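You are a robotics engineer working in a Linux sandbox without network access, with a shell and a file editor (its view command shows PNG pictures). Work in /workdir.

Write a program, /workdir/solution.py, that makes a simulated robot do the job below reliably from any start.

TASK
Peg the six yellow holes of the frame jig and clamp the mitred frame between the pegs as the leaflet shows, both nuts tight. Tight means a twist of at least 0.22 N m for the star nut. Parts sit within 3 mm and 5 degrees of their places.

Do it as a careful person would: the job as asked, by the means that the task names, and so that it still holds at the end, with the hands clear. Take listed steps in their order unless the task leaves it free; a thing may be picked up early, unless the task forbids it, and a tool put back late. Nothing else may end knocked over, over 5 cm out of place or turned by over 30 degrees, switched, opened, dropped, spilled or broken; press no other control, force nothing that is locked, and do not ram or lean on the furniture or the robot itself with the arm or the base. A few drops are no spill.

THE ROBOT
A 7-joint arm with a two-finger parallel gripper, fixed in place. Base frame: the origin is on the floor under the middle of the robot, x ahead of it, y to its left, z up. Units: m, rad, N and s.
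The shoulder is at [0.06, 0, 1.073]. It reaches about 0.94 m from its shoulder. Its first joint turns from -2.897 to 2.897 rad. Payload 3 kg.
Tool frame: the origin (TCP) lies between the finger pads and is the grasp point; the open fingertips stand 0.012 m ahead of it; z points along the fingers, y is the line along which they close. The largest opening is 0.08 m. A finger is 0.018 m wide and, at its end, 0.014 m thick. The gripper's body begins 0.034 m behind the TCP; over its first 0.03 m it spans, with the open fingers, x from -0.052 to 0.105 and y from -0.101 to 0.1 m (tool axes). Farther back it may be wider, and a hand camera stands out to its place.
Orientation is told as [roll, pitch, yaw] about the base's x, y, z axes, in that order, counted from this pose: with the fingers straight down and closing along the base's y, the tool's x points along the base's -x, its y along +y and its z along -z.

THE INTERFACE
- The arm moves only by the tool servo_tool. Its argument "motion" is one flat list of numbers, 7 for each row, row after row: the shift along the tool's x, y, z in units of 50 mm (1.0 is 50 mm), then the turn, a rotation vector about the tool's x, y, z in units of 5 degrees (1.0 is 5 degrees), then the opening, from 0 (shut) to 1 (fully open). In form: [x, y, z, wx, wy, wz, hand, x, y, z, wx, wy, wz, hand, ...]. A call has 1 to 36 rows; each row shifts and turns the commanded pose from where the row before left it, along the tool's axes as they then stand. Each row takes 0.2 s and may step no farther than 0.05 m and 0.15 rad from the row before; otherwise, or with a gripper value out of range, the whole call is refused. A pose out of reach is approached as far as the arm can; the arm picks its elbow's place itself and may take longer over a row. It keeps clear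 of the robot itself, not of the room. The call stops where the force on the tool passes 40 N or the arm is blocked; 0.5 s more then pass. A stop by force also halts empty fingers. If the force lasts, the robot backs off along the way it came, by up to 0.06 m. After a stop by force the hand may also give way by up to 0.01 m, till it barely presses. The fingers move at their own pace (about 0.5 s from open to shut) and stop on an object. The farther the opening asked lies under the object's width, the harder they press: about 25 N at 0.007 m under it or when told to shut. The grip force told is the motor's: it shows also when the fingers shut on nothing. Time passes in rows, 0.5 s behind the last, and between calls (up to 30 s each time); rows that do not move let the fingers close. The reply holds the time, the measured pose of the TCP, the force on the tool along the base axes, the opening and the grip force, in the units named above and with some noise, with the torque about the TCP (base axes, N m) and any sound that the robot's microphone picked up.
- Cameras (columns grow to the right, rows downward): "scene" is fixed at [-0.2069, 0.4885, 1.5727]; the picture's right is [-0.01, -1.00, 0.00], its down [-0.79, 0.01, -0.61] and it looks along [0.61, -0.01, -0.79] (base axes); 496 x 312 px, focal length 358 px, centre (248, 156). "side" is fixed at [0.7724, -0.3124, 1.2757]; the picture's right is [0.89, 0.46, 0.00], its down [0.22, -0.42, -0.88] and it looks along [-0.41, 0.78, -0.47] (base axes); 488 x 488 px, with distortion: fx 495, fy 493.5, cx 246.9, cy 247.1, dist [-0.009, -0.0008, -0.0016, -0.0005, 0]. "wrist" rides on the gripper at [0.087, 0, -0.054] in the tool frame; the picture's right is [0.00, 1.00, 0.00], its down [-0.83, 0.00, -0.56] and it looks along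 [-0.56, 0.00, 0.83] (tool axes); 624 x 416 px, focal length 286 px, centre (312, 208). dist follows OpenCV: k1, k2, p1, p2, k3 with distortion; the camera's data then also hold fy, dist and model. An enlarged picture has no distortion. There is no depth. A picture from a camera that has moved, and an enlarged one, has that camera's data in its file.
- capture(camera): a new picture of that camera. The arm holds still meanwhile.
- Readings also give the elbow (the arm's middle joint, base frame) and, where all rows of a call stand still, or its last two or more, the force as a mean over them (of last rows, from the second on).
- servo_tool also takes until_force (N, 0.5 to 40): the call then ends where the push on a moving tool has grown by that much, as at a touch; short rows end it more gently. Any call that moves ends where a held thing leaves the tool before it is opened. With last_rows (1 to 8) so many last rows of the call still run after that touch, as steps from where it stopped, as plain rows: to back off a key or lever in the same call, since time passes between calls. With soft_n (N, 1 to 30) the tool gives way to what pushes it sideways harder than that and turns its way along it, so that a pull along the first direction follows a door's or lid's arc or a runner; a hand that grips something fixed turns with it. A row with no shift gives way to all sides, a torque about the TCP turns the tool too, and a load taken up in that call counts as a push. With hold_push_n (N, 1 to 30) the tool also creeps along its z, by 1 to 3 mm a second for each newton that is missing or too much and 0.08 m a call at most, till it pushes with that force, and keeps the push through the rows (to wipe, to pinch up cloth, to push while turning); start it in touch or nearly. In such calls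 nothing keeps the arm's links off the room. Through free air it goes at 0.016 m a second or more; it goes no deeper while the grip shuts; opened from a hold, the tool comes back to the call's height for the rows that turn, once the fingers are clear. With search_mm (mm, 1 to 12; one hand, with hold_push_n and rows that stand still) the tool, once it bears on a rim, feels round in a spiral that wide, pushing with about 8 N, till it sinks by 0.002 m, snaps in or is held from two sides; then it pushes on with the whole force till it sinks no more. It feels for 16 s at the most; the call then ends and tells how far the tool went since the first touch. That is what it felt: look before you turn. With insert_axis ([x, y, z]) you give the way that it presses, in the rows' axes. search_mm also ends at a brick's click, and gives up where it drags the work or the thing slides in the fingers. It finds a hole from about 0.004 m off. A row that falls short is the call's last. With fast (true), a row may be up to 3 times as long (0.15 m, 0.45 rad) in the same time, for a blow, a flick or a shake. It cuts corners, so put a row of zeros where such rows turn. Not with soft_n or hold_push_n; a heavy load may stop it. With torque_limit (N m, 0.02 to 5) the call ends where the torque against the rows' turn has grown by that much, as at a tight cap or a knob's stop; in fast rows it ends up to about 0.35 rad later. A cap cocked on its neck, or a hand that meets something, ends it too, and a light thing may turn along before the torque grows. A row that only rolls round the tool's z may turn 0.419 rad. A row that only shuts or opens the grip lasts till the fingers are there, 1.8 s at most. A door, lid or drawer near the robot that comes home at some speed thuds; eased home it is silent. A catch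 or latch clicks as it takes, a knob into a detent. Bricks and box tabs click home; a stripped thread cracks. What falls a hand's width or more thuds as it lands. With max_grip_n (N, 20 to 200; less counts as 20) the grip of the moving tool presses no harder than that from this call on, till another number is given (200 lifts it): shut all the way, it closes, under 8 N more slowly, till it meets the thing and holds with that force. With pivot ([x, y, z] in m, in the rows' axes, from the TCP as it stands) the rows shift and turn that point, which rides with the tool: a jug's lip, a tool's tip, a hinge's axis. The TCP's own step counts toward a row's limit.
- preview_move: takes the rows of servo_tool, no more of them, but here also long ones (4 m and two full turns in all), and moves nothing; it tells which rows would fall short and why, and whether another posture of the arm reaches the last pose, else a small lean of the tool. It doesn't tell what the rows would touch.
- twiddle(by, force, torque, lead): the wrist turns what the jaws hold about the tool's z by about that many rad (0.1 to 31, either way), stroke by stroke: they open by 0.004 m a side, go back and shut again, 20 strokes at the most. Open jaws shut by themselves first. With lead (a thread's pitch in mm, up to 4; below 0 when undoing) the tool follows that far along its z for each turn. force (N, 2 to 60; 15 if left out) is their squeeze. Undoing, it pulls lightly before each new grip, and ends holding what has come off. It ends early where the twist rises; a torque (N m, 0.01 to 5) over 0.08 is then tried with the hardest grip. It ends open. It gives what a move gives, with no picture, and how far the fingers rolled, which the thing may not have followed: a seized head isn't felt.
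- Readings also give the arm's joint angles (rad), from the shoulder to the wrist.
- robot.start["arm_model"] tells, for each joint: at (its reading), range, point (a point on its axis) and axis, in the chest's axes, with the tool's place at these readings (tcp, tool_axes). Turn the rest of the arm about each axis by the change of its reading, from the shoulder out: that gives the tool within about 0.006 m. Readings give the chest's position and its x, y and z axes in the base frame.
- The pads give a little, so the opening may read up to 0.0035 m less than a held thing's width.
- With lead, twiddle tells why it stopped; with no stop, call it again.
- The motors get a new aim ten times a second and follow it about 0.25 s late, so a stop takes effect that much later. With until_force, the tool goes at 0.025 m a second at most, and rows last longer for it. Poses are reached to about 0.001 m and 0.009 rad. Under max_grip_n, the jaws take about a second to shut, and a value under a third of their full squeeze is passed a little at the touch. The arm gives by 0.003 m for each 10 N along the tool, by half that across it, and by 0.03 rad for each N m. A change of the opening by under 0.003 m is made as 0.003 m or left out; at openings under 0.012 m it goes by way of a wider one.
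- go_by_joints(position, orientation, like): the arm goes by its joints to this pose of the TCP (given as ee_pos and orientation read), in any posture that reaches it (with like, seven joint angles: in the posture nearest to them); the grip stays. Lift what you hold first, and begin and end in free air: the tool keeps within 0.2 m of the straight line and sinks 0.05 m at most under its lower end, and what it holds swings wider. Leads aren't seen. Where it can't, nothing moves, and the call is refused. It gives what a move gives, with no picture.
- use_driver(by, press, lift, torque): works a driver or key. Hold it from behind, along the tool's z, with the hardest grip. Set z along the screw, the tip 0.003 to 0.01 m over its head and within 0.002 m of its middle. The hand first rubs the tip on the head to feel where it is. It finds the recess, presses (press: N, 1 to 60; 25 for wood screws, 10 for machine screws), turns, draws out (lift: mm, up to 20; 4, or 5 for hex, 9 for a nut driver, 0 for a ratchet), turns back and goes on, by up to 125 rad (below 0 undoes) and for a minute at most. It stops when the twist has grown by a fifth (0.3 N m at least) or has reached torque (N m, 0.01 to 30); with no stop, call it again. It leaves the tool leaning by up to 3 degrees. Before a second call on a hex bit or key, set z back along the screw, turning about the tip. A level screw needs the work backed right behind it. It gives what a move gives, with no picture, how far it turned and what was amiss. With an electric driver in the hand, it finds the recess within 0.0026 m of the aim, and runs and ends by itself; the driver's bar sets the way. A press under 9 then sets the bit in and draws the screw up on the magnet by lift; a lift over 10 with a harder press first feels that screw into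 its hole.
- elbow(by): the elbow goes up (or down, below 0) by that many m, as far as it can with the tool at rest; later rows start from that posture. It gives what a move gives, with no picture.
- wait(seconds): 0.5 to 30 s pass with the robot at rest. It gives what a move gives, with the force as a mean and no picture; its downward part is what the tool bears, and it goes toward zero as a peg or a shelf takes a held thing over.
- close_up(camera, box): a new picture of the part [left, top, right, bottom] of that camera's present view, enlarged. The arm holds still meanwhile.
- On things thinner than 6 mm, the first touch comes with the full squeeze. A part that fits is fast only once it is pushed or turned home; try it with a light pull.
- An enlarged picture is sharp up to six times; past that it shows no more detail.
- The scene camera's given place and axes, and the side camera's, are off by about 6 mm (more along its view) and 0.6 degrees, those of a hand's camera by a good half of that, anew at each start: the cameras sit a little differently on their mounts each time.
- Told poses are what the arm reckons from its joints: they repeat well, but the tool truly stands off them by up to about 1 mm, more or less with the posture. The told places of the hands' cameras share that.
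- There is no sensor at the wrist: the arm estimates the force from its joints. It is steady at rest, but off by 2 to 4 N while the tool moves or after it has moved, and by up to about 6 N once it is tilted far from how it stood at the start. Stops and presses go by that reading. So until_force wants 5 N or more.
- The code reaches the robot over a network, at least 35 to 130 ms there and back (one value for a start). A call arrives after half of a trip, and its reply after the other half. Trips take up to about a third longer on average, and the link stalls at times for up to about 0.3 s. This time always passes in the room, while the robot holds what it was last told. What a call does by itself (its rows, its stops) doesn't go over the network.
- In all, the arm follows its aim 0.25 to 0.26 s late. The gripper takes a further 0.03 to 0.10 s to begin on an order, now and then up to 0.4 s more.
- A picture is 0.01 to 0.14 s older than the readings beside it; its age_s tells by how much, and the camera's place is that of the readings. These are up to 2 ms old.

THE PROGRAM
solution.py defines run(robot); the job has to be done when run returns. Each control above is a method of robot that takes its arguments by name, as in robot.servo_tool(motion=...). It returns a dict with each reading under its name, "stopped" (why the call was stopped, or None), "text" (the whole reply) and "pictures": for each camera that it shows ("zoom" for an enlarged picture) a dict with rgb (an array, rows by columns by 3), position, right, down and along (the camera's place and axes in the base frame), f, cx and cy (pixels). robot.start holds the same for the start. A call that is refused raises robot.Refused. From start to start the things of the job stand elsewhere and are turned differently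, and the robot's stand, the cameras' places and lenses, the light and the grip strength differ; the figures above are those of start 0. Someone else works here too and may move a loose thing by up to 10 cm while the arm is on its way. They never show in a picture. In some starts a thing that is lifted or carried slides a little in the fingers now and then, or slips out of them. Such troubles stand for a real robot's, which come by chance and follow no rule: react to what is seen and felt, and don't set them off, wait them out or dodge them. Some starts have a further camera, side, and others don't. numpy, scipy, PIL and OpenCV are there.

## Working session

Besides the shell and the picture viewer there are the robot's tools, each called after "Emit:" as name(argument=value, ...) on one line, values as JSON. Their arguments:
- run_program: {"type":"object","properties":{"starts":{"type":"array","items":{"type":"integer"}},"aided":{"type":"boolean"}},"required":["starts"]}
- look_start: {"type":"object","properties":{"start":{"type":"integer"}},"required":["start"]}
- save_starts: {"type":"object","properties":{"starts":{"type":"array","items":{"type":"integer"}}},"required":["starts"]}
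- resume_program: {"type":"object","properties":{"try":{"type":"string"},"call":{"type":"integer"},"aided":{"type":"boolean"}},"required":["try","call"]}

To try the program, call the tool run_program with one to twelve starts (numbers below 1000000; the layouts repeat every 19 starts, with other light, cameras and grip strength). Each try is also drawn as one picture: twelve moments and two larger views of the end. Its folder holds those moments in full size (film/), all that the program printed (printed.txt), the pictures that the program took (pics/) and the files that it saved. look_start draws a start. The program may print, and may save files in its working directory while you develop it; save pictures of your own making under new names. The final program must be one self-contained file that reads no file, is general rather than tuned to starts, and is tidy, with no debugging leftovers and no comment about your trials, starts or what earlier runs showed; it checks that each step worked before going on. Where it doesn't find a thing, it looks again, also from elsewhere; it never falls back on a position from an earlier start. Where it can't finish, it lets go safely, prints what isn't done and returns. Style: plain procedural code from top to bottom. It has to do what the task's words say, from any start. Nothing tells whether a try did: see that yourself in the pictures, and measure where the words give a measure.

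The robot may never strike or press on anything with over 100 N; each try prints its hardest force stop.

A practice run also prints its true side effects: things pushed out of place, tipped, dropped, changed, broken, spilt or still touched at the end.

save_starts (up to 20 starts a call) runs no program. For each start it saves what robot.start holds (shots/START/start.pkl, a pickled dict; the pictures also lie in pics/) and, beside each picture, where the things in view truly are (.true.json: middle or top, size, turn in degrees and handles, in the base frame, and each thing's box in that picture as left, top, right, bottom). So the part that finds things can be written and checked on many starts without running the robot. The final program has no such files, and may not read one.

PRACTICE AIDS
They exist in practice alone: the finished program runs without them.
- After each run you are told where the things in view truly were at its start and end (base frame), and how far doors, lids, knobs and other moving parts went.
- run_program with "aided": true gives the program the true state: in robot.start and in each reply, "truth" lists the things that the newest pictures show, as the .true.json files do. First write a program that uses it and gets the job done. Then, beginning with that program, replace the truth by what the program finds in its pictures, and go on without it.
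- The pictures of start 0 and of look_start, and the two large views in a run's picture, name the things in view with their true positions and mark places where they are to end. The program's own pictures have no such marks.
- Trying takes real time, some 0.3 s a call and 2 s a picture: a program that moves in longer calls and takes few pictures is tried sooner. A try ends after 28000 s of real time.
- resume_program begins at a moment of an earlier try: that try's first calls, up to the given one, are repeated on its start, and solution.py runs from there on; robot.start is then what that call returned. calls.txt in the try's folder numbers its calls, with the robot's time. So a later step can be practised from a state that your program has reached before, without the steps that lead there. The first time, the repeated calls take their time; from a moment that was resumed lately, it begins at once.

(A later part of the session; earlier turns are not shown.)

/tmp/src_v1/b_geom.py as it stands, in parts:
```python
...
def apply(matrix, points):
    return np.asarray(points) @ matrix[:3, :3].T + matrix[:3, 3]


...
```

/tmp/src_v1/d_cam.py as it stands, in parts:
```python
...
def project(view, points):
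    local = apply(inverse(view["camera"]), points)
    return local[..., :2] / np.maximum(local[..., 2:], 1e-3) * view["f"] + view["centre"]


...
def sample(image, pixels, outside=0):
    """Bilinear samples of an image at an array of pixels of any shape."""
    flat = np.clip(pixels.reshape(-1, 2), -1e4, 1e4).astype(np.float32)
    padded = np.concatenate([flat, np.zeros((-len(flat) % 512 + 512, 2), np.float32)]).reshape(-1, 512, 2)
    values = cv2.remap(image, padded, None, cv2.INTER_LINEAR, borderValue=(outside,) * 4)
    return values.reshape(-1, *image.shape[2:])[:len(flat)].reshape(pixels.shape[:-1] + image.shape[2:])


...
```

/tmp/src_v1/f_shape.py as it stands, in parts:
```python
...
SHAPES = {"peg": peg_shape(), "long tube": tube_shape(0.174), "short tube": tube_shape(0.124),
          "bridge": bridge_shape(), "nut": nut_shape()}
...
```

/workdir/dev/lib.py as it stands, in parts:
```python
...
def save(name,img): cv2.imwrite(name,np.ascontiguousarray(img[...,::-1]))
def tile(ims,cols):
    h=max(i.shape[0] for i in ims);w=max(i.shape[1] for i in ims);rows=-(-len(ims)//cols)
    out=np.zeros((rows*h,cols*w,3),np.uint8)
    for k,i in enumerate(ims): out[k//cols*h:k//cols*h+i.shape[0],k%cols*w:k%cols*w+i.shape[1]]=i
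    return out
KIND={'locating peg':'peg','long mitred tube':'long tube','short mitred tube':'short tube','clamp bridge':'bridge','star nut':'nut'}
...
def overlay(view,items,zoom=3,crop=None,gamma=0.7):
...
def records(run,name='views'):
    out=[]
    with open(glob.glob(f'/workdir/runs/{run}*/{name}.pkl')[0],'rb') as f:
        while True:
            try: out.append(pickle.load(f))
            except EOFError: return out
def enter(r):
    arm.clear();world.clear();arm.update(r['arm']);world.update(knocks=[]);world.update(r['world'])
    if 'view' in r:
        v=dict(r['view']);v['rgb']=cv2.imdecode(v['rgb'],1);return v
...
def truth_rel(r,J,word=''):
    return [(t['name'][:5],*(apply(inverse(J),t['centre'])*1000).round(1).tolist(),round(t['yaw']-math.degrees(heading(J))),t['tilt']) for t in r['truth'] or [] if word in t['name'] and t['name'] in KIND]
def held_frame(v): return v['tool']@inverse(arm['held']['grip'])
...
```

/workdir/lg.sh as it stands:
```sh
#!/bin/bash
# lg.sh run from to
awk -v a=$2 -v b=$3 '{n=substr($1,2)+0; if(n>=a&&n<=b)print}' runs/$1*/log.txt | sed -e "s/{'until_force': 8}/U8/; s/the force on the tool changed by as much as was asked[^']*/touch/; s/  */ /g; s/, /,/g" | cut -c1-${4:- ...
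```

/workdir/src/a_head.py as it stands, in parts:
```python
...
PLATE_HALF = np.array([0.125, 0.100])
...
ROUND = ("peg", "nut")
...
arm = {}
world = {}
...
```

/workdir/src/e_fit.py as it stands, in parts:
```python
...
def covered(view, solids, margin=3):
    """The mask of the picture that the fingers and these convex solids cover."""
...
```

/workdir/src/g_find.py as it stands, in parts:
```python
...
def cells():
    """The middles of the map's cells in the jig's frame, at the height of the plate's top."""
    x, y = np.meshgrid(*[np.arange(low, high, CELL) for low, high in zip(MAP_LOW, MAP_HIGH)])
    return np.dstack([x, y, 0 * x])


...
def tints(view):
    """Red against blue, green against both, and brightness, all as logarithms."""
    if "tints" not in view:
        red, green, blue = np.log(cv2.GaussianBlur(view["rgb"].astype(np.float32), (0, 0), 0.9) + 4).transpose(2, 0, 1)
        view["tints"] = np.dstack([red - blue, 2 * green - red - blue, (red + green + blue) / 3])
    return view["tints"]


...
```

View /workdir/v.png

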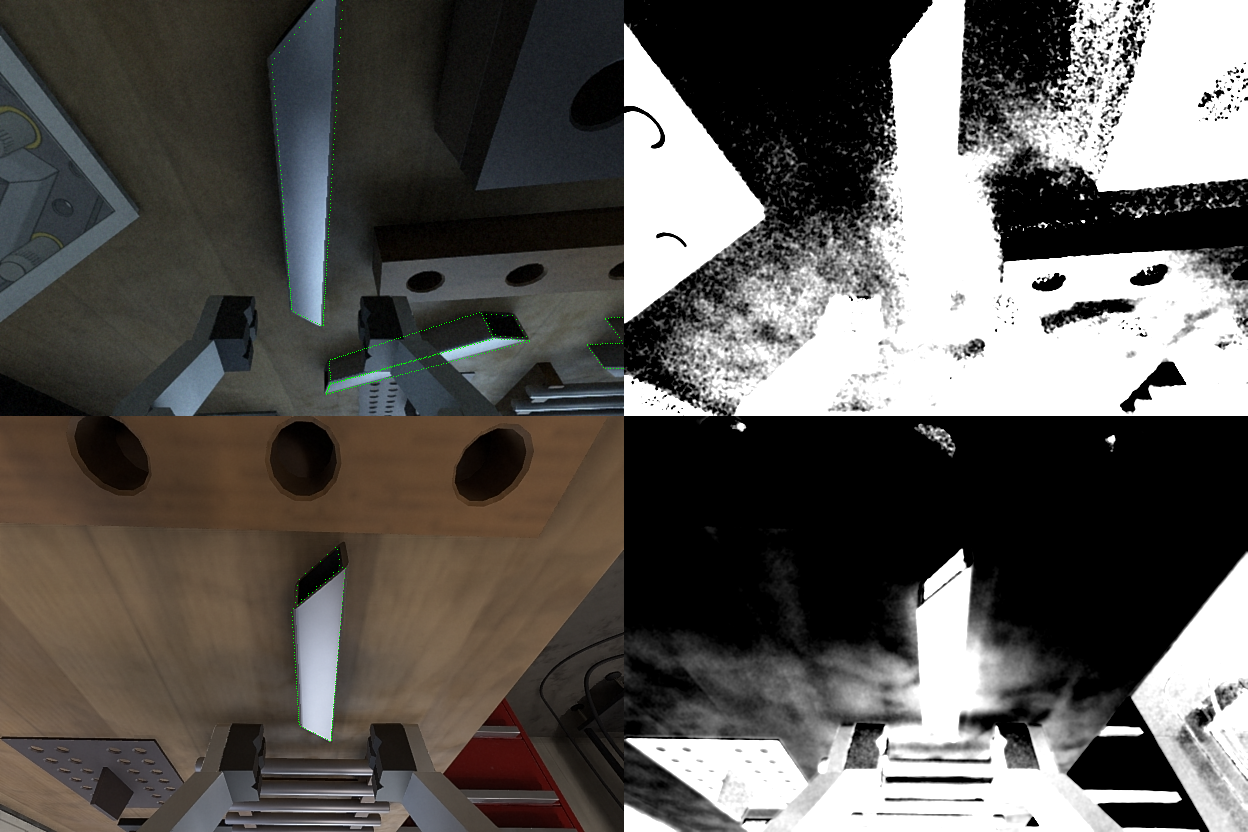

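```bash
cd /workdir; for s in 5 7; do echo == $s; grep -v "     " runs/020_start$s/log.txt | awk '/NEXT short/{f=1} f' | grep -v "CONFIRM\|NEXT\|LOOK" | head -34 | cut -c1-190; done
```

```text
== 5
[150 t230] PICK short tube (-312.6 -124.2 -30.3 0 0 79) grip (20 0 9 0 6.9 0) 0.036000000000000004
[158 t242] HOLD short tube (-0.1 0.1 0.1 0 -0.2 0.1) fits 51 0.78 0.79 jig (-0.5 -0.3 0.1 0 0 0.1) part (77.2 -0.7 60.7 0.1 -0.5 89.7) true [-1.1 -0.  -0.7] tilt 0
[163 t248] HOLD short tube (-1.2 0 3.2 0 5.2 -0.1) fits 51 0.76 0.96 jig (-0.4 -0.4 0.3 0 -0.1 0.1) part (77.2 0.8 25.2 -5.9 6 89.6) true [ 0.5  0.  -1.5] tilt 7
[166 t251] HOLD short tube (0.1 -0.2 -0.4 0 0.2 0) fits 1 0.99 0.99 jig (-0.4 -0.3 0.1 0 -0.1 0) part (77.6 0.2 59.8 0.1 -0.2 89.8) true [-0.4  0.4 -1.9] tilt 1
[171 t257] HOLD short tube (-0.7 0.1 2.2 0 6.1 0) fits 51 0.55 0.87 jig (-0.5 -0.4 0.2 0 -0.1 0.1) part (77.4 1.6 24.7 -6 6.2 89.6) true [ 1.   0.2 -0.8] tilt 8
[172 t259] TROUBLE the short tube sits badly in the fingers
[172 t259] PUT short tube (200 -100 -30 0 0 135)
[174 t262] HOLD short tube (-0.1 0 0 0 0 0) fits 1 0.92 0.92 jig (0 0 0 0 0 0) part (200.4 -100.1 19 0.1 -0.6 134.8) true [ 1.9  0.7 -1. ] tilt 0
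[184 t277] REVIEW missing [] 0.3s
[184 t277] PICK short tube (199.5 -98.7 -30 0 0 135.2) grip (20 0 9 0 6.9 0) 0.036000000000000004
[192 t291] HOLD short tube (0.2 -0.1 -0.2 0 -0.1 0.1) fits 1 0.85 0.85 jig (-0.1 -0.4 -0.2 0 0 0.1) part (77.5 0.6 59.7 0 0 90.4) true [-0.9  0.6 -0.5] tilt 0
[197 t296] HOLD short tube (-0.1 0.2 0.3 0 0.1 -0.1) fits 1 0.96 0.96 jig (-0.3 -0.4 0.2 0 -0.1 0.1) part (78 1.2 25.4 -3 3 89.6) true [-0.6  0.2 -0.7] tilt 4
[200 t299] HOLD short tube (-0.1 0 -0.2 0 0.1 0) fits 1 0.88 0.88 jig (-0.3 -0.4 0 0 -0.1 0) part (77.2 -0.1 59.6 0.7 -0.6 89.9) true [-0.1  0.1 -0.7] tilt 0
[205 t305] HOLD short tube (-0.6 0 3.1 0 6.3 0) fits 51 0.58 0.96 jig (-0.3 -0.5 0.2 0 -0.1 0.1) part (78.3 1.7 25.2 -6.3 6.3 89.6) true [ 0.4  0.5 -1.4] tilt 8
[208 t308] HOLD short tube (0.3 0 0.1 0 -0.1 0) fits 1 1.0 1.0 jig (-0.5 -0.3 0.1 0 -0.1 0) part (77.3 0.8 59.3 0.5 -0.3 90.3) true [-0.3  0.8 -1.4] tilt 1
[213 t314] HOLD short tube (1.7 0.1 0.8 0 8.2 0.1) fits 51 0.53 0.72 jig (-0.2 -0.6 0.3 0 -0.1 0.1) part (77.4 3.9 17.7 -7 7 89.8) true [-2.2 -0.2  1.6] tilt 11
[214 t316] TROUBLE the short tube sits badly in the fingers
[214 t316] PUT short tube (200 -100 -30 0 0 135)
[216 t319] HOLD short tube (-0.6 0.1 0.5 0 0.2 0.1) fits 1 0.96 0.96 jig (0 0 0 0 0 0) part (199.4 -99.9 17.2 0.2 -1.5 135) true [-1.9  0.1  1.8] tilt 2
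[226 t334] REVIEW missing [] 0.2s
[226 t334] PICK short tube (201.1 -100.4 -30 0 0 135.2) grip (20 0 9 0 6.9 0) 0.036000000000000004
[234 t348] HOLD short tube (-0.3 0.1 0.2 0 0 0) fits 1 0.85 0.85 jig (-0.4 -0.4 -0.2 0 -0.1 0.1) part (77.8 0.2 60.7 0.4 0 90.3) true [-0.4  0.5 -0.6] tilt 0
[239 t354] HOLD short tube (-0.4 0 3.3 0 6.5 -0.1) fits 51 0.6 0.96 jig (-0.6 -0.3 0.3 0 -0.1 0.1) part (78 1.6 25.5 -6.4 6.9 89.8) true [ 0.3 -0.  -1.8] tilt 8
[242 t356] HOLD short tube (0 -0.1 -0.1 0 -0.1 0) fits 1 0.99 0.99 jig (-0.5 -0.6 0.2 0 0 0) part (77 0.3 59.3 0.3 -0.6 89.6) true [ 0.4  0.5 -1.5] tilt 1
[247 t362] HOLD short tube (-1.5 0 -0.1 0 1.8 -0.1) fits 51 0.5 0.92 jig (0.1 -0.6 0.1 0 -0.1 0.1) part (76.9 0.9 26.5 -3.9 4.1 89.7) true [ 1.8  0.3 -0.5] tilt 6
[250 t365] HOLD short tube (-0.1 0.2 0.4 0 -0.1 -0.1) fits 1 0.88 0.88 jig (-0.6 -0.7 -0.1 0 0 0) part (77.6 0 60.5 1 -0.9 89.7) true [ 1.4  0.3 -0.4] tilt 0
[255 t371] HOLD short tube (0.1 0 0 0 0 0) fits 51 0.57 0.67 jig (-0.3 -0.5 0.1 0 -0.1 0.1) part (77.8 2.9 16.8 0 0.1 90) true [1.1 0.8 2.9] tilt 11
[258 t374] HOLD short tube (2.5 0.1 0.9 0 8.4 0.1) fits 51 0.53 0.93 jig (-0.5 -0.5 0.2 0 0 0) part (77.4 2.1 60.7 -6.5 6.5 90) true [-1.7  0.8  1.9] tilt 11
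[258 t374] TROUBLE the short tube would not go into its place
[258 t374] PUT short tube (200 -100 -30 0 0 135)
[260 t378] HOLD short tube (-0.4 0.2 0.5 0 -0.4 -0.1) fits 1 0.92 0.92 jig (0 0 0 0 0 0) part (199.7 -101.1 20.4 0.5 -0.4 134.8) true [-0.9 -0.6 -0.4] tilt 0
[270 t392] REVIEW missing [] 0.2s
[270 t392] PICK short tube (200.6 -101 -30 0 0 135.2) grip (20 0 9 0 6.9 0) 0.036000000000000004
[278 t406] HOLD short tube (-0.1 0.1 0.2 0 -0.2 0) fits 1 0.83 0.83 jig (-0.5 -0.3 -0.1 0 0 0.1) part (77.8 0.3 60.3 0 -0.2 90.2) true [-0.6  0.6 -0.3] tilt 0
== 7
[130 t181] PICK short tube (-261.8 -126.7 -30.4 0 0 99.5) grip (20 0 9 0 6.9 0) 0.036000000000000004
[138 t195] HOLD short tube (-0.8 0.2 0.5 0 -0.3 0) fits 1 0.89 0.89 jig (-0.1 -0.6 -0.7 0.1 0 0.1) part (76.9 -0.6 61.6 0.3 -0.2 89.7) true [ 0.2 -0.1 -1.3] tilt 3
[143 t201] HOLD short tube (4.5 0 -5.6 0 -14.2 0) fits 51 0.73 0.95 jig (0.1 -0.6 0 0 -0.1 0.1) part (77.1 5.6 5.3 11.1 -11.1 89.2) true [-2.5 -0.5  7. ] tilt 1
[146 t205] HOLD short tube (2.1 -0.2 -0.7 0 -0.1 0.1) fits 1 0.99 0.99 jig (-0.1 -0.9 -0.5 0.1 0.1 0) part (77.5 3.4 59.8 0.2 0.1 90.2) true [-4.1 -0.2  8.5] tilt 19
[151 t211] HOLD short tube (-0.2 0 0 0 0 0.1) fits 1 0.99 0.99 jig (0 -0.5 -0.6 0 0.1 0.1) part (77.9 2 23.4 -1.9 2 89.9) true [-4.4 -0.4  8.8] tilt 21
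[154 t213] HOLD short tube (0 0 0 0 0 0) fits 1 0.99 0.99 jig (0.2 -0.3 -0.3 0 0.1 0) part (77.2 0 60.4 0.7 -0.8 90.1) true [-4.2 -0.1  8.8] tilt 18
[159 t219] HOLD short tube (-0.1 0 0 0 0 0.1) fits 1 0.91 0.91 jig (-0.1 -0.6 -0.6 0.1 0.1 0.1) part (78.2 2.7 23.2 -1.7 1.7 90.1) true [-3.5 -0.2  9. ] tilt 21
[163 t222] HOLD short tube (-0.4 0 0.1 0 0 0.1) fits 1 0.99 0.99 jig (-0.1 -0.6 -0.6 0 0.1 0) part (77.2 0.4 60.3 -0.4 0.1 89.8) true [-3.7  0.2  8.1] tilt 19
[168 t228] HOLD short tube (-0.2 0 0.1 0 0 0.1) fits 1 0.91 0.91 jig (-0.1 -0.8 -0.1 0 0.1 0.1) part (78.4 2.3 23.2 -2.3 1.6 89.8) true [-3.  -0.2  8.6] tilt 21
[169 t230] TROUBLE the short tube would not go into its place
[169 t230] PUT short tube (100 150 -30 0 0 0)
[171 t234] HOLD short tube (1 -0.1 -0.3 0 0 0) fits 1 0.91 0.91 jig (0.1 -0.9 -0.3 0 0 0) part (101.5 150.7 22.3 0.8 0 0.1) true [-3.9 -0.2  8.8] tilt 19
[174 t239] TROUBLE something is in the way where the short tube was to be put down
[174 t239] PUT short tube (125 175 -30 0 0 0)
[176 t240] HOLD short tube (-3.1 0 0.6 0 -5.2 -0.1) fits 51 0.16 0.98 jig (-0.5 -0.7 -0.5 0 0 0) part (122.8 175.6 21.7 0.2 -5.4 -0.2) true [-0.8  0.8  5.6] tilt 13
[179 t245] TROUBLE something is in the way where the short tube was to be put down
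[179 t245] PUT short tube (150 175 -30 0 0 0)
[181 t246] HOLD short tube (0.1 0 0 0 0.1 -0.1) fits 1 0.98 0.98 jig (0 0 0 0 0 0) part (150.5 175.2 19.7 0.2 -0.1 -0.1) true [-1.3  0.5  5. ] tilt 18
[184 t250] TROUBLE something is in the way where the short tube was to be put down
[184 t250] PUT short tube (175 175 -30 0 0 -135)
[187 t260] HOLD short tube (-0.6 0.1 0.3 0 0.1 -0.1) fits 1 0.99 0.99 jig (0 0 0 0 0 0) part (175.8 175.5 20.4 0.1 0.2 -135) true [-1.3  0.1  4.2] tilt 17
[190 t265] TROUBLE something is in the way where the short tube was to be put down
[190 t265] PUT short tube (150 175 -30 0 0 0)
[193 t274] HOLD short tube (0.4 0 -0.2 0 0 0) fits 1 0.91 0.91 jig (0 0 0 0 0 0) part (150.5 174.9 19.9 -0.1 -0.2 0.3) true [-0.6  0.   4.7] tilt 16
[196 t279] TROUBLE something is in the way where the short tube was to be put down
[196 t279] PUT short tube (175 175 -30 0 0 -135)
[199 t289] HOLD short tube (-0.7 0.1 0.3 0 0.1 -0.1) fits 1 0.99 0.99 jig (0 0 0 0 0 0) part (175.4 175.4 20.4 0.1 0.4 -135.2) true [-0.6  0.3  4.2] tilt 16
[202 t293] TROUBLE something is in the way where the short tube was to be put down
[203 t294] END real 431
```

```bash
cd /workdir; for s in 5 7 6 8; do grep "CHECK long\|CHECK short" runs/020_start$s/log.txt | cut -c1-150; done;  ./lg.sh 020_start5 158 163 170; cat > dev/w2.py <<'E'
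exec(open('/workdir/dev/lib.py').read())
ims=[]
for run,ns in (('020_start5',(158,163)),('020_start7',(138,143))):
    RR=records(run)
    for n in ns:
        r=[r for r in RR if r['n']==n][0];v=enter(r)
        ims.append(overlay(v,[(p['kind'],p['frame']) for p in world['parts'] if p['frame'] is not None and 'long tube' in p['kind']],1,gamma=0.6))
        print(n,truth_rel(r,world['jig'],'tube'))
save('/workdir/v.png',tile(ims,2))
E
python dev/w2.py
```

```text
[127 t196] CHECK long tube 1 True (-0.2 -0.5 -0.2 0 0 0) 0.72 true [-1.1  0.5 -1.4] tilt 0
[144 t220] CHECK long tube 0 False (1.7 1.3 -0.1 0 0 -1.3) 0.42 true [ 6.8 -4.4 -1.5] tilt 0
[150 t230] CHECK long tube 0 True (0.3 1.4 -0.1 0 0 -1.4) 0.48 true [ 6.8 -4.4 -1.5] tilt 0
[115 t162] CHECK long tube 0 True (-0.6 0.1 -0.4 0 0 0) 0.61 true [-0.9 -0.9  0.7] tilt 0
[130 t181] CHECK long tube 1 True (-0.2 -1.4 0.1 0 0 -0.2) 0.68 true [-0.5  0.   0.6] tilt 0
[128 t192] CHECK long tube 0 True (0.4 0.2 -0.4 0 0 -0.4) 0.92 true [-0.6  0.3 -0.3] tilt 0
[156 t235] CHECK long tube 1 True (-0.6 -1.4 -0.1 0 0 0.2) 0.67 true [ 0.5  0.8 -0.2] tilt 0
[180 t272] CHECK short tube 0 True (0 -0.8 0 0 0 -0.5) 0.85 true [-0.1 -1.3 -0.7] tilt 0
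[221 t348] CHECK short tube 1 True (0 -0.9 -0.1 0 0 0) 0.68 true [-0.7  1.4 -0.3] tilt 0
[139 t194] CHECK long tube 1 True (0 -0.6 -0.1 0 0 0.1) 0.78 true [-0.3  0.5  0.2] tilt 0
[154 t215] CHECK long tube 0 True (-0.3 -0.4 -0.5 0 0 0.5) 0.63 true [-0.4  0.1  0.2] tilt 0
[170 t236] CHECK short tube 0 True (0 -0.3 -0.3 0 0 0.2) 0.89 true [0.9 0.5 0.3] tilt 0
[194 t266] CHECK short tube 1 True (-0.1 -1.4 -0.1 0 0 0.7) 0.86 true [-0.7  1.8  0. ] tilt 0
[158 t242] HOLD short tube (-0.1 0.1 0.1 0 -0.2 0.1) fits 51 0.78 0.79 jig (-0.5 -0.3 0.1 0 0 0.1) part (77.2 -0.7 60.7 0.1 -0.5 89.7) true [-1.1 -0. -0.7] tilt 0
[159 t242] servo 1 [0.6025,0.4077,0.8408] [0.002,0.213,0.787] F [-0.8,1.3,-1.6] T [-0.06,-0.25,0.12] o 0.0195 
[160 t243] servo 7 U8 [0.6024,0.4077,0.8178] [0.002,0.213,0.787] F [-2.0,-1.2,-1.8] T [0.06,-0.16,0.18] o 0.0195 
[161 t245] servo 5 [0.6047,0.4104,0.8175] [0.002,0.213,0.785] F [-0.7,-0.1,-2.5] T [-0.07,-0.15,0.02] o 0.0195 
[162 t247] servo 7 U8 [0.6043,0.41,0.811] [0.0,0.169,0.78] F [-1.5,1.7,-3.1] T [-0.12,-0.13,-0.02] o 0.0195 {'stopped': "stopped in row 4: touch's line,as far along as th
[163 t248] HOLD short tube (-1.2 0 3.2 0 5.2 -0.1) fits 51 0.76 0.96 jig (-0.4 -0.4 0.3 0 -0.1 0.1) part (77.2 0.8 25.2 -5.9 6 89.6) true [ 0.5 0. -1.5] tilt 7
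158 [('long ', 8.3, -51.0, 9.0, -2, 0), ('long ', -1.2, 51.6, 9.0, 180, 0), ('short', -248.9, -135.1, -31.0, 94, 0), ('short', 76.7, -2.0, 60.0, 90, 0)]
163 [('long ', 8.3, -51.0, 9.0, -2, 0), ('long ', -1.2, 51.6, 9.0, 180, 0), ('short', -248.9, -135.1, -31.0, 94, 0), ('short', 76.7, 0.8, 24.0, 90, 7)]
138 [('long ', -0.1, 52.1, 10.6, 180, 0), ('long ', -0.1, -52.6, 10.6, 0, 0), ('short', 77.0, -1.0, 59.6, 90, 3), ('short', -67.4, -170.6, -29.4, -6, 0)]
143 [('long ', -0.8, 52.8, 10.6, 180, 0), ('long ', -0.1, -52.6, 10.6, 0, 0), ('short', 77.7, 1.1, 11.6, 90, 1), ('short', -67.4, -170.6, -29.4, -6, 0)]
```

View /workdir/v.png

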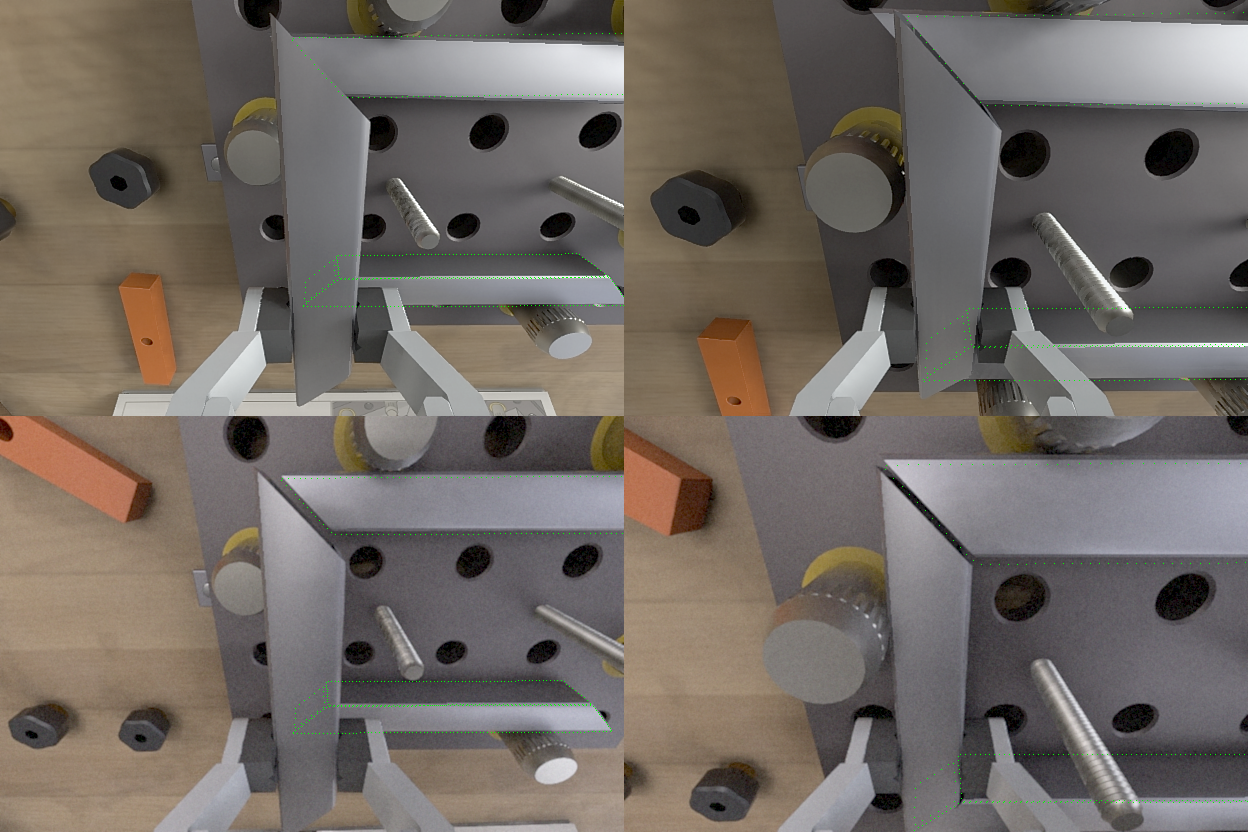

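```bash
cd /workdir; ./lg.sh 020_start5 127 144 200 | grep -v "capt"; grep -h "HOLD.*tube" runs/020_start{6,8,9,10,11,13,14}/log.txt | sed -e 's/jig ([^)]*)//' | cut -c1-150 | awk '{print}' | head -70 | grep -v "tilt [012]$"
```

```text
[127 t196] CHECK long tube 1 True (-0.2 -0.5 -0.2 0 0 0) 0.72 true [-1.1 0.5 -1.4] tilt 0
[127 t196] NEXT long tube real 259
[127 t196] PICK long tube (-259.5 154.7 -30.5 0 0 90) grip (-20 0 12 -22.4 0 178.6) 0.03600000000000002
[128 t196] servo 16 [0.4467,0.7277,0.8124] [0.0,0.244,-2.363] F [-0.6,0.9,0.5] T [-0.17,-0.15,0.02] o 0.0356 
[129 t200] CONFIRM long tube True (0 0.1 -0.2 0 0 -0.2) 0.95 [0.99 1. ]
[130 t200] servo 1 [0.4468,0.7277,0.8029] [0.0,0.244,-2.363] F [0.6,-1.4,1.7] T [0.05,0.01,0.14] o 0.0356 
[131 t201] servo 10 U8 [0.4473,0.7276,0.7625] [0.0,0.244,-2.363] F [-1.5,-1.5,-1.3] T [0.1,-0.22,0.14] o 0.0356 
[132 t203] servo 1 [0.4469,0.7274,0.7623] [-0.004,0.252,-2.363] F [0.7,-0.6,-1.1] T [-0.03,-0.12,0.16] o 0.0195 
[133 t204] servo 3 [0.4473,0.7274,0.8117] [-0.005,0.25,-2.363] F [-0.7,1.1,-2.5] T [-0.1,-0.09,0.06] o 0.0195 
[134 t205] servo 19 [0.4832,0.4266,0.8531] [-0.004,0.249,2.352] F [-0.9,0.6,-3.2] T [-0.03,-0.11,0.03] o 0.0195 
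[135 t210] HOLD long tube (-8.8 0 0 0 -7.1 0) fits 51 0.0 0.27 jig (0.1 -0.8 0.7 0 0 -0.1) part (-8.9 -51 59.4 0.2 -6.9 0.1) true [ 7.9 0.1 -1. ] tilt 0
[136 t210] servo 6 [0.4905,0.4186,0.8539] [0.0,0.133,2.356] F [-0.7,1.0,-0.9] T [-0.02,-0.1,0.19] o 0.0195 
[137 t212] HOLD long tube (0.9 0.1 0.1 0 0 0) fits 51 0.31 0.31 jig (0.3 -0.8 0.7 0 0 -0.1) part (1.2 -51.4 59 0 -0.3 0.2) true [ 6.9 -0.1 -0.7] tilt 7
[138 t212] servo 1 [0.4896,0.4202,0.845] [-0.002,0.133,2.356] F [-0.4,0.2,-2.6] T [-0.09,-0.11,0.08] o 0.0195 
[139 t213] servo 10 U8 [0.4904,0.4199,0.8058] [0.0,0.143,2.349] F [-1.1,0.2,2.2] T [-0.17,-0.36,0.14] o 0.0195 
[140 t216] servo 3 U8 [0.4896,0.4191,0.807] [-0.003,0.134,2.352] F [2.1,1.4,0.6] T [0.12,-0.3,0.18] o 0.0195 
[141 t217] HOLD long tube (1.2 0 0.1 0 -0.1 0) fits 51 0.15 0.35 jig (0.3 -0.7 0.4 -0.1 0 0) part (1.3 -51.8 12.4 0.2 -0.4 -0.1) true [6.6 0.2 0. ] tilt 3
[142 t217] servo 1 [0.4897,0.4191,0.8071] [-0.004,0.133,2.352] F [-0.4,0.1,0.8] T [0.09,-0.05,0.02] o 0.0257 
[143 t219] servo 3 [0.4887,0.4178,0.8562] [0.002,0.125,2.355] F [-0.8,-0.3,-0.1] T [0.03,-0.17,0.02] o 0.0257 
[144 t220] CHECK long tube 0 False (1.7 1.3 -0.1 0 0 -1.3) 0.42 true [ 6.8 -4.4 -1.5] tilt 0
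[183 t254] HOLD short tube (-0.3 0 0.5 0 0.3 0) fits 51 0.78 0.78  part (-77.6 -2.3 25.7 2.7 3.2 -90.1) true [-0.8 -0.6  0.6] tilt 4
```

```bash
cd /workdir; cat > dev/w3.py <<'E'
exec(open('/workdir/dev/lib.py').read())
ims=[]
for run,ns in (('020_start5',(135,141)),('020_start7',(146,176))):
    RR=records(run)
    for n in ns:
        r=[r for r in RR if r['n']==n][0];v=enter(r)
        ims.append(overlay(v,[(arm['held']['kind'],held_frame(v))],1,gamma=0.6))
save('/workdir/v.png',tile(ims,2))
E
python dev/w3.py
```

```text
(no output)
```

View /workdir/v.png

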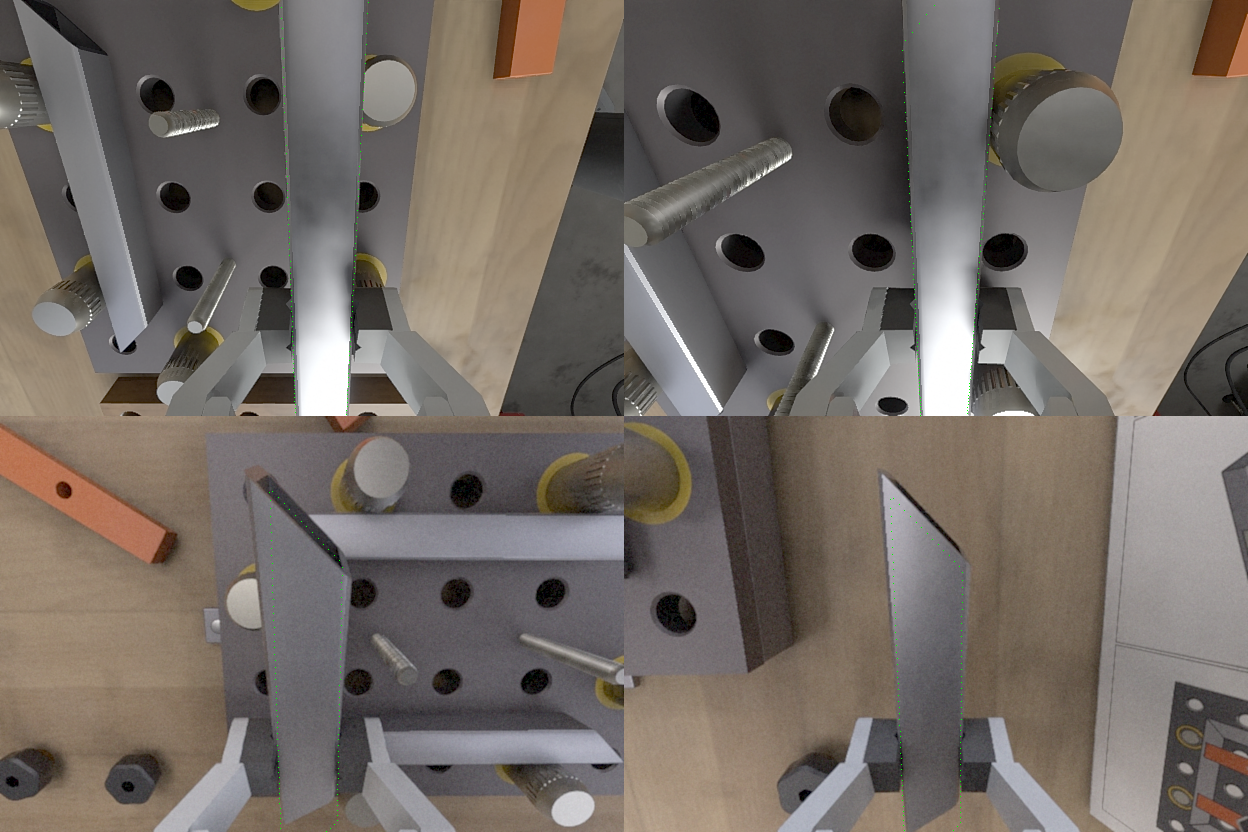

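```bash
cd /workdir; for s in 5 6 8 9 11; do echo == $s; grep -v "     " runs/020_start$s/log.txt | grep -B3 -A7 "TROUBLE.*\(slipped\|not where\)" | grep "PICK\|TROUBLE\|FOUND\|REVIEW\|PUT\|STROKE" | cut -c1-150; done; grep -h -B3 "TROUBLE.*slipped" runs/020_start*/log.txt | grep "left\|leaves\|sound\|heard" | sed 's/  */ /g' | cut -c1-60,120-330 | head -12
```

```text
== 5
[60 t104] PICK peg (-194.8 -92.1 -8.1 0 0 0) grip (0 0 13 0 0 135) 0.041
[67 t113] TROUBLE the peg slipped out of the fingers
[73 t121] FOUND peg (-194.7 -92.4 -8 0 0 0) 1.0 true [-0.5  0.4 -1. ] tilt 0
[73 t121] REVIEW missing [] 2.0s
[73 t121] PICK peg (-194.6 3.5 -8.4 0 0 0) grip (0 0 13 0 0 60) 0.041
[330 t481] PICK short tube (198.9 -97.8 -30.1 0 0 135.1) grip (20 0 9 0 6.9 0) 0.036000000000000004
[337 t492] TROUBLE the short tube slipped out of the fingers
== 6
[16 t23] PICK peg (-194.7 100.1 -8.3 0 0 0) grip (0 0 13 0 0 135) 0.041
[23 t41] TROUBLE the peg slipped out of the fingers
[29 t49] FOUND peg (-195.3 100.4 -8 0 0 0) 1.0 true [ 0.2  0.5 -0.6] tilt 0
[29 t49] REVIEW missing [] 2.7s
[29 t49] PICK peg (-194.9 4.4 -8.2 0 0 0) grip (0 0 13 0 0 60) 0.041
[128 t192] PICK long tube (-315.1 101.8 -30.7 0 0 86.9) grip (12 0 7 0 0 0) 0.036000000000000004
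[135 t203] TROUBLE the long tube slipped out of the fingers
[141 t211] FOUND long tube (-312.3 101.2 -30.3 0 0 84.8) 1.0 true [-0.7  0.2 -0.3] tilt 0
[141 t211] REVIEW missing [] 3.5s
[141 t211] PICK long tube (-312.3 101.2 -30.3 0 0 84.8) grip (12 0 7 0 0 0) 0.036000000000000004
[156 t235] PICK short tube (-318.2 -108.4 -31.2 0 0 104.5) grip (20 0 9 0 6.9 0) 0.036000000000000004
[158 t240] TROUBLE the short tube is not where it was
[164 t248] FOUND short tube (-251.3 -56.2 -30.5 0 0 99.3) 1.0 true [ 0.5 -0.4 -0.1] tilt 0
[164 t248] REVIEW missing [] 2.7s
[164 t248] PICK short tube (-251.3 -56.2 -30.5 0 0 99.3) grip (24 0 9 0 0 0) 0.036000000000000004
== 8
[16 t20] PICK peg (-194.7 -44 -8.1 0 0 0) grip (0 0 13 0 0 135) 0.041
[23 t37] TROUBLE the peg slipped out of the fingers
[29 t44] FOUND peg (-194.9 -44.1 -8.3 0 0 0) 1.0 true [0.  0.3 0.3] tilt 0
[29 t44] REVIEW missing [] 2.8s
[29 t44] PICK peg (-194.7 3.9 -8.5 0 0 0) grip (0 0 13 0 0 60) 0.041
[111 t154] PICK long tube (-262.4 56.1 -30.5 0 0 94.4) grip (0 0 7 0 0 0) 0.036000000000000004
[118 t164] TROUBLE the long tube slipped out of the fingers
[124 t171] FOUND long tube (-262.9 55.3 -30.7 0 0 93.9) 1.0 true [-0.3  0.   0.7] tilt 0
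[124 t171] REVIEW missing [] 3.3s
[124 t171] PICK long tube (-262.9 55.3 -30.7 0 0 93.9) grip (0 0 7 0 0 0) 0.036000000000000004
== 9
[211 t335] PICK nut (227.2 60 -29 0 0 3.7) grip (0 0 5 0 0 60) 0.04700985648593498
[213 t337] TROUBLE the nut is not where it was
[219 t345] FOUND nut (231.3 64.7 -28.9 0 0 6.2) 1.0 true [1.4 0.2 0.6] tilt 0
[219 t345] REVIEW missing [] 2.6s
[219 t345] PICK nut (231.3 64.7 -28.9 0 0 6.2) grip (0 0 5 0 0 0) 0.047009856485934975
== 11
[16 t21] PICK peg (-194.9 4.2 -8.4 0 0 0) grip (0 0 13 0 0 135) 0.041
[23 t38] TROUBLE the peg slipped out of the fingers
[29 t46] FOUND peg (-194.6 4.7 -8.3 0 0 0) 1.0 true [-0.1  0.3  0.3] tilt 0
[29 t46] REVIEW missing [] 2.7s
[29 t46] PICK peg (-195.1 52.4 -8.6 0 0 0) grip (0 0 13 0 0 60) 0.041
[22 t36] servo 3 [0.3291, 0.5896, 0.8339] [-0.003, -0.002, 1pped': 'stopped in row 3: the held thing left the tool; the commanded pose is now the measured one'} 
[66 t111] servo 3 [0.3319, 0.5216, 0.8359] [0.002, -0.002, 1topped': 'stopped in row 3: the held thing left the tool; the commanded pose is now the measured one'} 
[336 t490] servo 3 [0.6048, 0.2592, 0.8085] [0.0, 0.117, 1.5pped': 'stopped in row 3: the held thing left the tool; the commanded pose is now the measured one'} 
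[22 t38] servo 3 [0.3618, 0.622, 0.836] [-0.001, -0.002, 1.5ed': 'stopped in row 3: the held thing left the tool; the commanded pose is now the measured one'} 
[134 t201] servo 3 [0.2863, 0.7161, 0.8069] [-0.002, -0.002,opped': 'stopped in row 3: the held thing left the tool; the commanded pose is now the measured one'} 
[22 t35] servo 3 [0.2948, 0.4839, 0.8351] [-0.003, -0.002, 1d': 'stopped in row 3: the held thing left the tool; the commanded pose is now the measured one'} 
[117 t162] servo 3 [0.3175, 0.6036, 0.8064] [0.0, -0.002, 0.ed': 'stopped in row 3: the held thing left the tool; the commanded pose is now the measured one'} 
```

```bash
cd /workdir; cat dev/t7.py; cat > dev/w4.py <<'E'
exec(open('/workdir/dev/lib.py').read())
for run in ['010_start0']+[f'011_start{i}' for i in range(1,5)]+[f'020_start{i}' for i in range(5,15)]:
    RR=records(run);st=records(run,'states')[0];views=[enter(r) for r in RR[:8]];enter(st)
    for v in views: v['camera']=v['told']@arm['mount']
    g=cells();pl=apply(world['jig'],g[((np.abs(g[...,:2])-PLATE_HALF).max(2)<-0.005)])
    def med(pts): return np.median(np.concatenate([sample(tints(v),project(v,pts))[sample(covered(v,[]),project(v,pts),1)==0] for v in views]),0)
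    out=[world['wood'].round(2),(med(pl)-world['wood']).round(2)]
    for k in ('long tube','peg','nut','bridge'):
        pts=np.concatenate([apply(p['frame'],[[x,y,SHAPES[k]['height']/2] for x in (np.arange(-.04,.041,.005) if k in('long tube','bridge') else (-.007,.007)) for y in (-.005,.005)]) for p in world['parts'] if p['kind']==k])
        out.append((med(pts)-world['wood']).round(2))
    print(run[4:],*out)
E
python dev/w4.py
```

```text
exec(open('dev/lib.py').read())
def views_for(s): return setup(int(s)) if len(s)<3 else run_survey(s)
for s in sys.argv[1:]:
    views=views_for(s);i=int(s.split('start')[-1]);t=time.time();find_parts(views,0.8,False);t=time.time()-t;TP=true_parts(truth(i%19))
    E=[compare(p['kind'],p['frame'],TP) for p in world['parts']]
    M={}
    for p in world['parts']: M.setdefault(p['kind'],[]).append(judge(views_of(views,p['frame']),p['kind'],p['frame'],known_solids(p))[0])
    print(s,len(E),'t',round(t,1),'worst',np.abs(E).max(0).round(1),{k[:5]:round(min(m),2) for k,m in M.items()},[k for k in SHAPES if missing(k)])
start0 [0.44 0.04 4.48] [-0.41 -0.16 -0.26] [-0.56 -0.15  0.35] [-0.4  -0.05  0.43] [-0.47 -0.1  -0.61] [ 0.61 -0.31  0.26]
start1 [0.59 0.11 4.37] [-0.43 -0.17 -0.27] [-0.59 -0.15  0.49] [-0.45 -0.06  0.51] [-0.48 -0.12 -0.78] [ 0.8  -0.24  0.04]
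start2 [0.54 0.07 4.3 ] [-0.42 -0.17 -0.25] [-0.62 -0.15  0.37] [-0.5  -0.08  0.33] [-0.47 -0.1  -0.46] [ 0.97 -0.16 -0.06]
start3 [0.54 0.06 4.56] [-0.41 -0.16 -0.22] [-0.58 -0.14  0.44] [-0.44 -0.05  0.42] [-0.46 -0.1  -0.65] [ 0.89 -0.2   0.04]
start4 [0.53 0.07 4.35] [-0.42 -0.17 -0.25] [-0.52 -0.14  0.33] [-0.43 -0.07  0.32] [-0.48 -0.11 -0.68] [ 0.69 -0.29  0.27]
start5 [0.52 0.12 4.18] [-0.46 -0.18 -0.32] [-0.62 -0.18  0.49] [-0.46 -0.07  0.52] [-0.53 -0.13 -0.84] [ 1.11 -0.09 -0.15]
start6 [0.52 0.06 4.35] [-0.41 -0.16 -0.27] [-0.6  -0.15  0.36] [-0.43 -0.06  0.29] [-0.46 -0.09 -0.53] [ 0.89 -0.21  0.05]
start7 [0.47 0.02 4.3 ] [-0.42 -0.15 -0.23] [-0.57 -0.13  0.4 ] [-0.44 -0.05  0.51] [-0.47 -0.1  -0.78] [ 0.75 -0.28  0.12]
start8 [0.5  0.06 4.46] [-0.4  -0.16 -0.18] [-0.59 -0.14  0.76] [-0.45 -0.06  0.67] [-0.45 -0.11 -0.78] [ 0.78 -0.26  0.03]
start9 [0.59 0.06 4.3 ] [-0.42 -0.17 -0.29] [-0.63 -0.16  0.38] [-0.45 -0.06  0.35] [-0.47 -0.13 -0.66] [ 0.77 -0.27  0.11]
start10 [0.46 0.07 4.28] [-0.42 -0.16 -0.28] [-0.6  -0.14  0.52] [-0.43 -0.05  0.52] [-0.46 -0.12 -0.74] [ 0.95 -0.19 -0.11]
start11 [0.47 0.08 4.27] [-0.41 -0.16 -0.21] [-0.52 -0.13  0.37] [-0.41 -0.05  0.59] [-0.48 -0.11 -0.75] [ 0.91 -0.22  0.04]
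start12 [0.25 0.14 3.96] [-0.47 -0.16 -0.26] [-0.59 -0.15  0.61] [-0.42 -0.07  0.58] [-0.59 -0.09 -0.89] [ 0.94 -0.22  0.04]
start13 [0.49 0.09 4.08] [-0.45 -0.18 -0.29] [-0.64 -0.18  0.55] [-0.47 -0.07  0.43] [-0.5  -0.13 -0.85] [ 1.14 -0.06 -0.08]
start14 [0.53 0.07 4.41] [-0.42 -0.17 -0.24] [-0.63 -0.15  0.39] [-0.5  -0.05  0.51] [-0.47 -0.11 -0.57] [ 0.99 -0.16 -0.02]
```

```bash
cd /workdir; cat >> dev/lib.py <<'E'
RUNS=['010_start0']+[f'011_start{i}' for i in range(1,5)]+[f'020_start{i}' for i in range(5,15)]
def true_of(r,kind,m):
    ts=[t for t in r['truth'] or [] if KIND.get(t['name'])==kind]
    return min(ts,key=lambda t:np.linalg.norm(t['centre']-m[:3,3])) if ts else None
E
cat > dev/w5.py <<'E'
exec(open('/workdir/dev/lib.py').read())
D={}
for run in RUNS:
    prev=None
    for r in records(run):
        if 'look_at_hold' in r['tag'] and prev is not None and 'approach' in prev['tag']:
            v=enter(r);p=arm['held'];m=held_frame(v);t=true_of(r,p['kind'],m)
            if t is None: prev=r;continue
            e=(t['centre']-m[:3,3])*1000;ep=m[:3,:3].T@e if p['kind'] not in ROUND else v['tool'][:3,:3].T@e*[1,1,-1]
            D.setdefault(p['kind'],[]).append([*ep,t['tilt']])
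            if np.abs(ep).max()>2.2 or t['tilt']>1: print(run,r['n'],p['kind'],ep.round(1),t['tilt'],'shift',round(p['grip'][0,3]*1000))
        prev=r
for k,d in D.items(): d=np.array(d);print(k,len(d),np.median(d,0).round(1),(1.48*np.median(np.abs(d-np.median(d,0)),0)).round(1))
E
python dev/w5.py
```

```text
010_start0 116 long tube [-0.6  0.2  2.9] 0 shift 0
011_start2 37 peg [-2.6  0.6  0.6] 0 shift 0
011_start2 115 long tube [ 3.2  0.3 -1.9] 90 shift -16
011_start2 135 long tube [-17.    0.3   0.9] 90 shift 1
011_start2 177 long tube [-2.4 -0.1  1.1] 0 shift 0
011_start3 186 bridge [-1.   0.8  0.6] 3 shift 16
011_start3 219 bridge [-0.8  0.8  2.3] 1 shift 17
011_start4 147 long tube [2.3 0.3 1.3] 0 shift 0
020_start7 138 short tube [-0.6  0.1 -0.8] 3 shift 21
peg 90 [-0.4  0.4  0.1  0. ] [0.8 0.4 0.6 0. ]
long tube 30 [-0.4 -0.   0.5  0. ] [1.1 0.4 0.8 0. ]
short tube 28 [-0.5  0.2  0.1  0. ] [0.7 0.7 0.8 0. ]
bridge 18 [-0.4  0.2  0.8  0. ] [0.9 0.5 0.5 0. ]
nut 14 [-0.4  0.  -0.5  0. ] [0.4 0.3 0.5 0. ]
```

```bash
cd /workdir; for r in 011_start2 011_start4 020_start5; do grep -B5 "TROUBLE.*slipped" runs/$r/log.txt | grep servo | sed 's/  */ /g; s/, /,/g' | sed -e 's/F \[[^]]*\] T \[[^]]*\]//' | cut -c1-150; echo; done; grep "TROUBLE" runs/011_start[24]/log.txt | cut -c1-120
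```

```text
[97 t125] servo 1 [0.2993,0.7126,0.795] [-0.002,-0.002,0.532]  o 0.0353 
[98 t126] servo 8 {'until_force': 8} [0.2998,0.7128,0.7559] [0.0,-0.002,0.523]  o 0.0353 
[99 t128] servo 1 [0.2998,0.7128,0.7555] [-0.002,-0.002,0.525]  o 0.0199 
[100 t129] servo 3 [0.2996,0.7125,0.8057] [-0.002,-0.002,0.524]  o 0.0 {'stopped': 'stopped in row 3: the held thing left the tool; the commanded pose
[101 t130] servo 2 [0.2996,0.7125,0.8056] [-0.002,-0.002,0.524]  o 0.0 

[158 t226] servo 9 {'until_force': 8} [0.1711,0.5311,0.7591] [-0.003,0.12,2.449]  o 0.0356 
[159 t228] servo 1 [0.1713,0.531,0.7591] [0.005,0.122,2.449]  o 0.0197 
[160 t229] servo 3 [0.1713,0.5303,0.8085] [0.007,0.12,2.449]  o 0.0197 
[161 t230] servo 18 [0.1775,0.5274,0.8551] [0.003,0.121,2.494]  o 0.0 {'stopped': 'stopped in row 4: the held thing left the tool; the commanded pose 
[162 t232] servo 2 [0.1777,0.5274,0.8552] [0.003,0.121,2.494]  o 0.0 

[63 t106] servo 1 [0.3319,0.5223,0.8266] [0.002,-0.002,1.569]  o 0.0406 
[64 t107] servo 10 {'until_force': 8} [0.332,0.5217,0.7855] [0.002,0.0,1.569]  o 0.0406 
[65 t110] servo 1 [0.3319,0.5216,0.7854] [0.002,0.0,1.569]  o 0.0248 
[66 t111] servo 3 [0.3319,0.5216,0.8359] [0.002,-0.002,1.569]  o 0.0 {'stopped': 'stopped in row 3: the held thing left the tool; the commanded pose i
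[67 t112] servo 2 [0.3318,0.5215,0.8356] [0.002,0.0,1.569]  o 0.0 
[333 t486] servo 1 [0.6048,0.2594,0.7989] [0.0,0.117,1.571]  o 0.0356 
[334 t486] servo 10 {'until_force': 8} [0.605,0.2598,0.759] [0.0,0.117,1.571]  o 0.0356 
[335 t489] servo 1 [0.605,0.2597,0.7592] [0.0,0.117,1.562]  o 0.0195 
[336 t490] servo 3 [0.6048,0.2592,0.8085] [0.0,0.117,1.562]  o 0.0 {'stopped': 'stopped in row 3: the held thing left the tool; the commanded pose is 
[337 t491] servo 2 [0.605,0.2593,0.8085] [0.0,0.117,1.562]  o 0.0 

runs/011_start2/log.txt:[101 t131] TROUBLE the long tube slipped out of the fingers
runs/011_start2/log.txt:[115 t153] TROUBLE the long tube sits badly in the fingers
runs/011_start2/log.txt:[137 t184] TROUBLE the long tube sits badly in the fingers
runs/011_start2/log.txt:[151 t205] TROUBLE the long tube is not where it was
runs/011_start2/log.txt:[186 t260] TROUBLE the long tube is not where it was
runs/011_start2/log.txt:[194 t278] TROUBLE the long tube is not where it was
runs/011_start2/log.txt:[202 t296] TROUBLE the long tube is not where it was
runs/011_start2/log.txt:[210 t314] TROUBLE the long tube is not where it was
runs/011_start2/log.txt:[218 t333] TROUBLE the long tube is not where it was
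runs/011_start2/log.txt:[226 t351] TROUBLE the long tube is not where it was
runs/011_start2/log.txt:[234 t365] TROUBLE the long tube is not where it was
runs/011_start2/log.txt:[242 t378] TROUBLE the long tube is not where it was
runs/011_start2/log.txt:[250 t392] TROUBLE the long tube is not where it was
runs/011_start2/log.txt:[258 t405] TROUBLE the long tube is not where it was
runs/011_start2/log.txt:[266 t418] TROUBLE the long tube is not where it was
runs/011_start4/log.txt:[162 t233] TROUBLE the short tube slipped out of the fingers
runs/011_start4/log.txt:[186 t273] TROUBLE the arm did not get through
runs/011_start4/log.txt:[194 t290] TROUBLE the arm did not get through
runs/011_start4/log.txt:[202 t308] TROUBLE the arm did not get through
runs/011_start4/log.txt:[210 t326] TROUBLE the arm did not get through
runs/011_start4/log.txt:[218 t343] TROUBLE the arm did not get through
runs/011_start4/log.txt:[226 t361] TROUBLE the arm did not get through
runs/011_start4/log.txt:[234 t379] TROUBLE the arm did not get through
runs/011_start4/log.txt:[242 t397] TROUBLE the arm did not get through
runs/011_start4/log.txt:[250 t414] TROUBLE the arm did not get through
runs/011_start4/log.txt:[258 t432] TROUBLE the arm did not get through
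runs/011_start4/log.txt:[266 t450] TROUBLE the arm did not get through
runs/011_start4/log.txt:[274 t468] TROUBLE the arm did not get through
runs/011_start4/log.txt:[282 t485] TROUBLE the arm did not get through
runs/011_start4/log.txt:[290 t503] TROUBLE the arm did not get through
```

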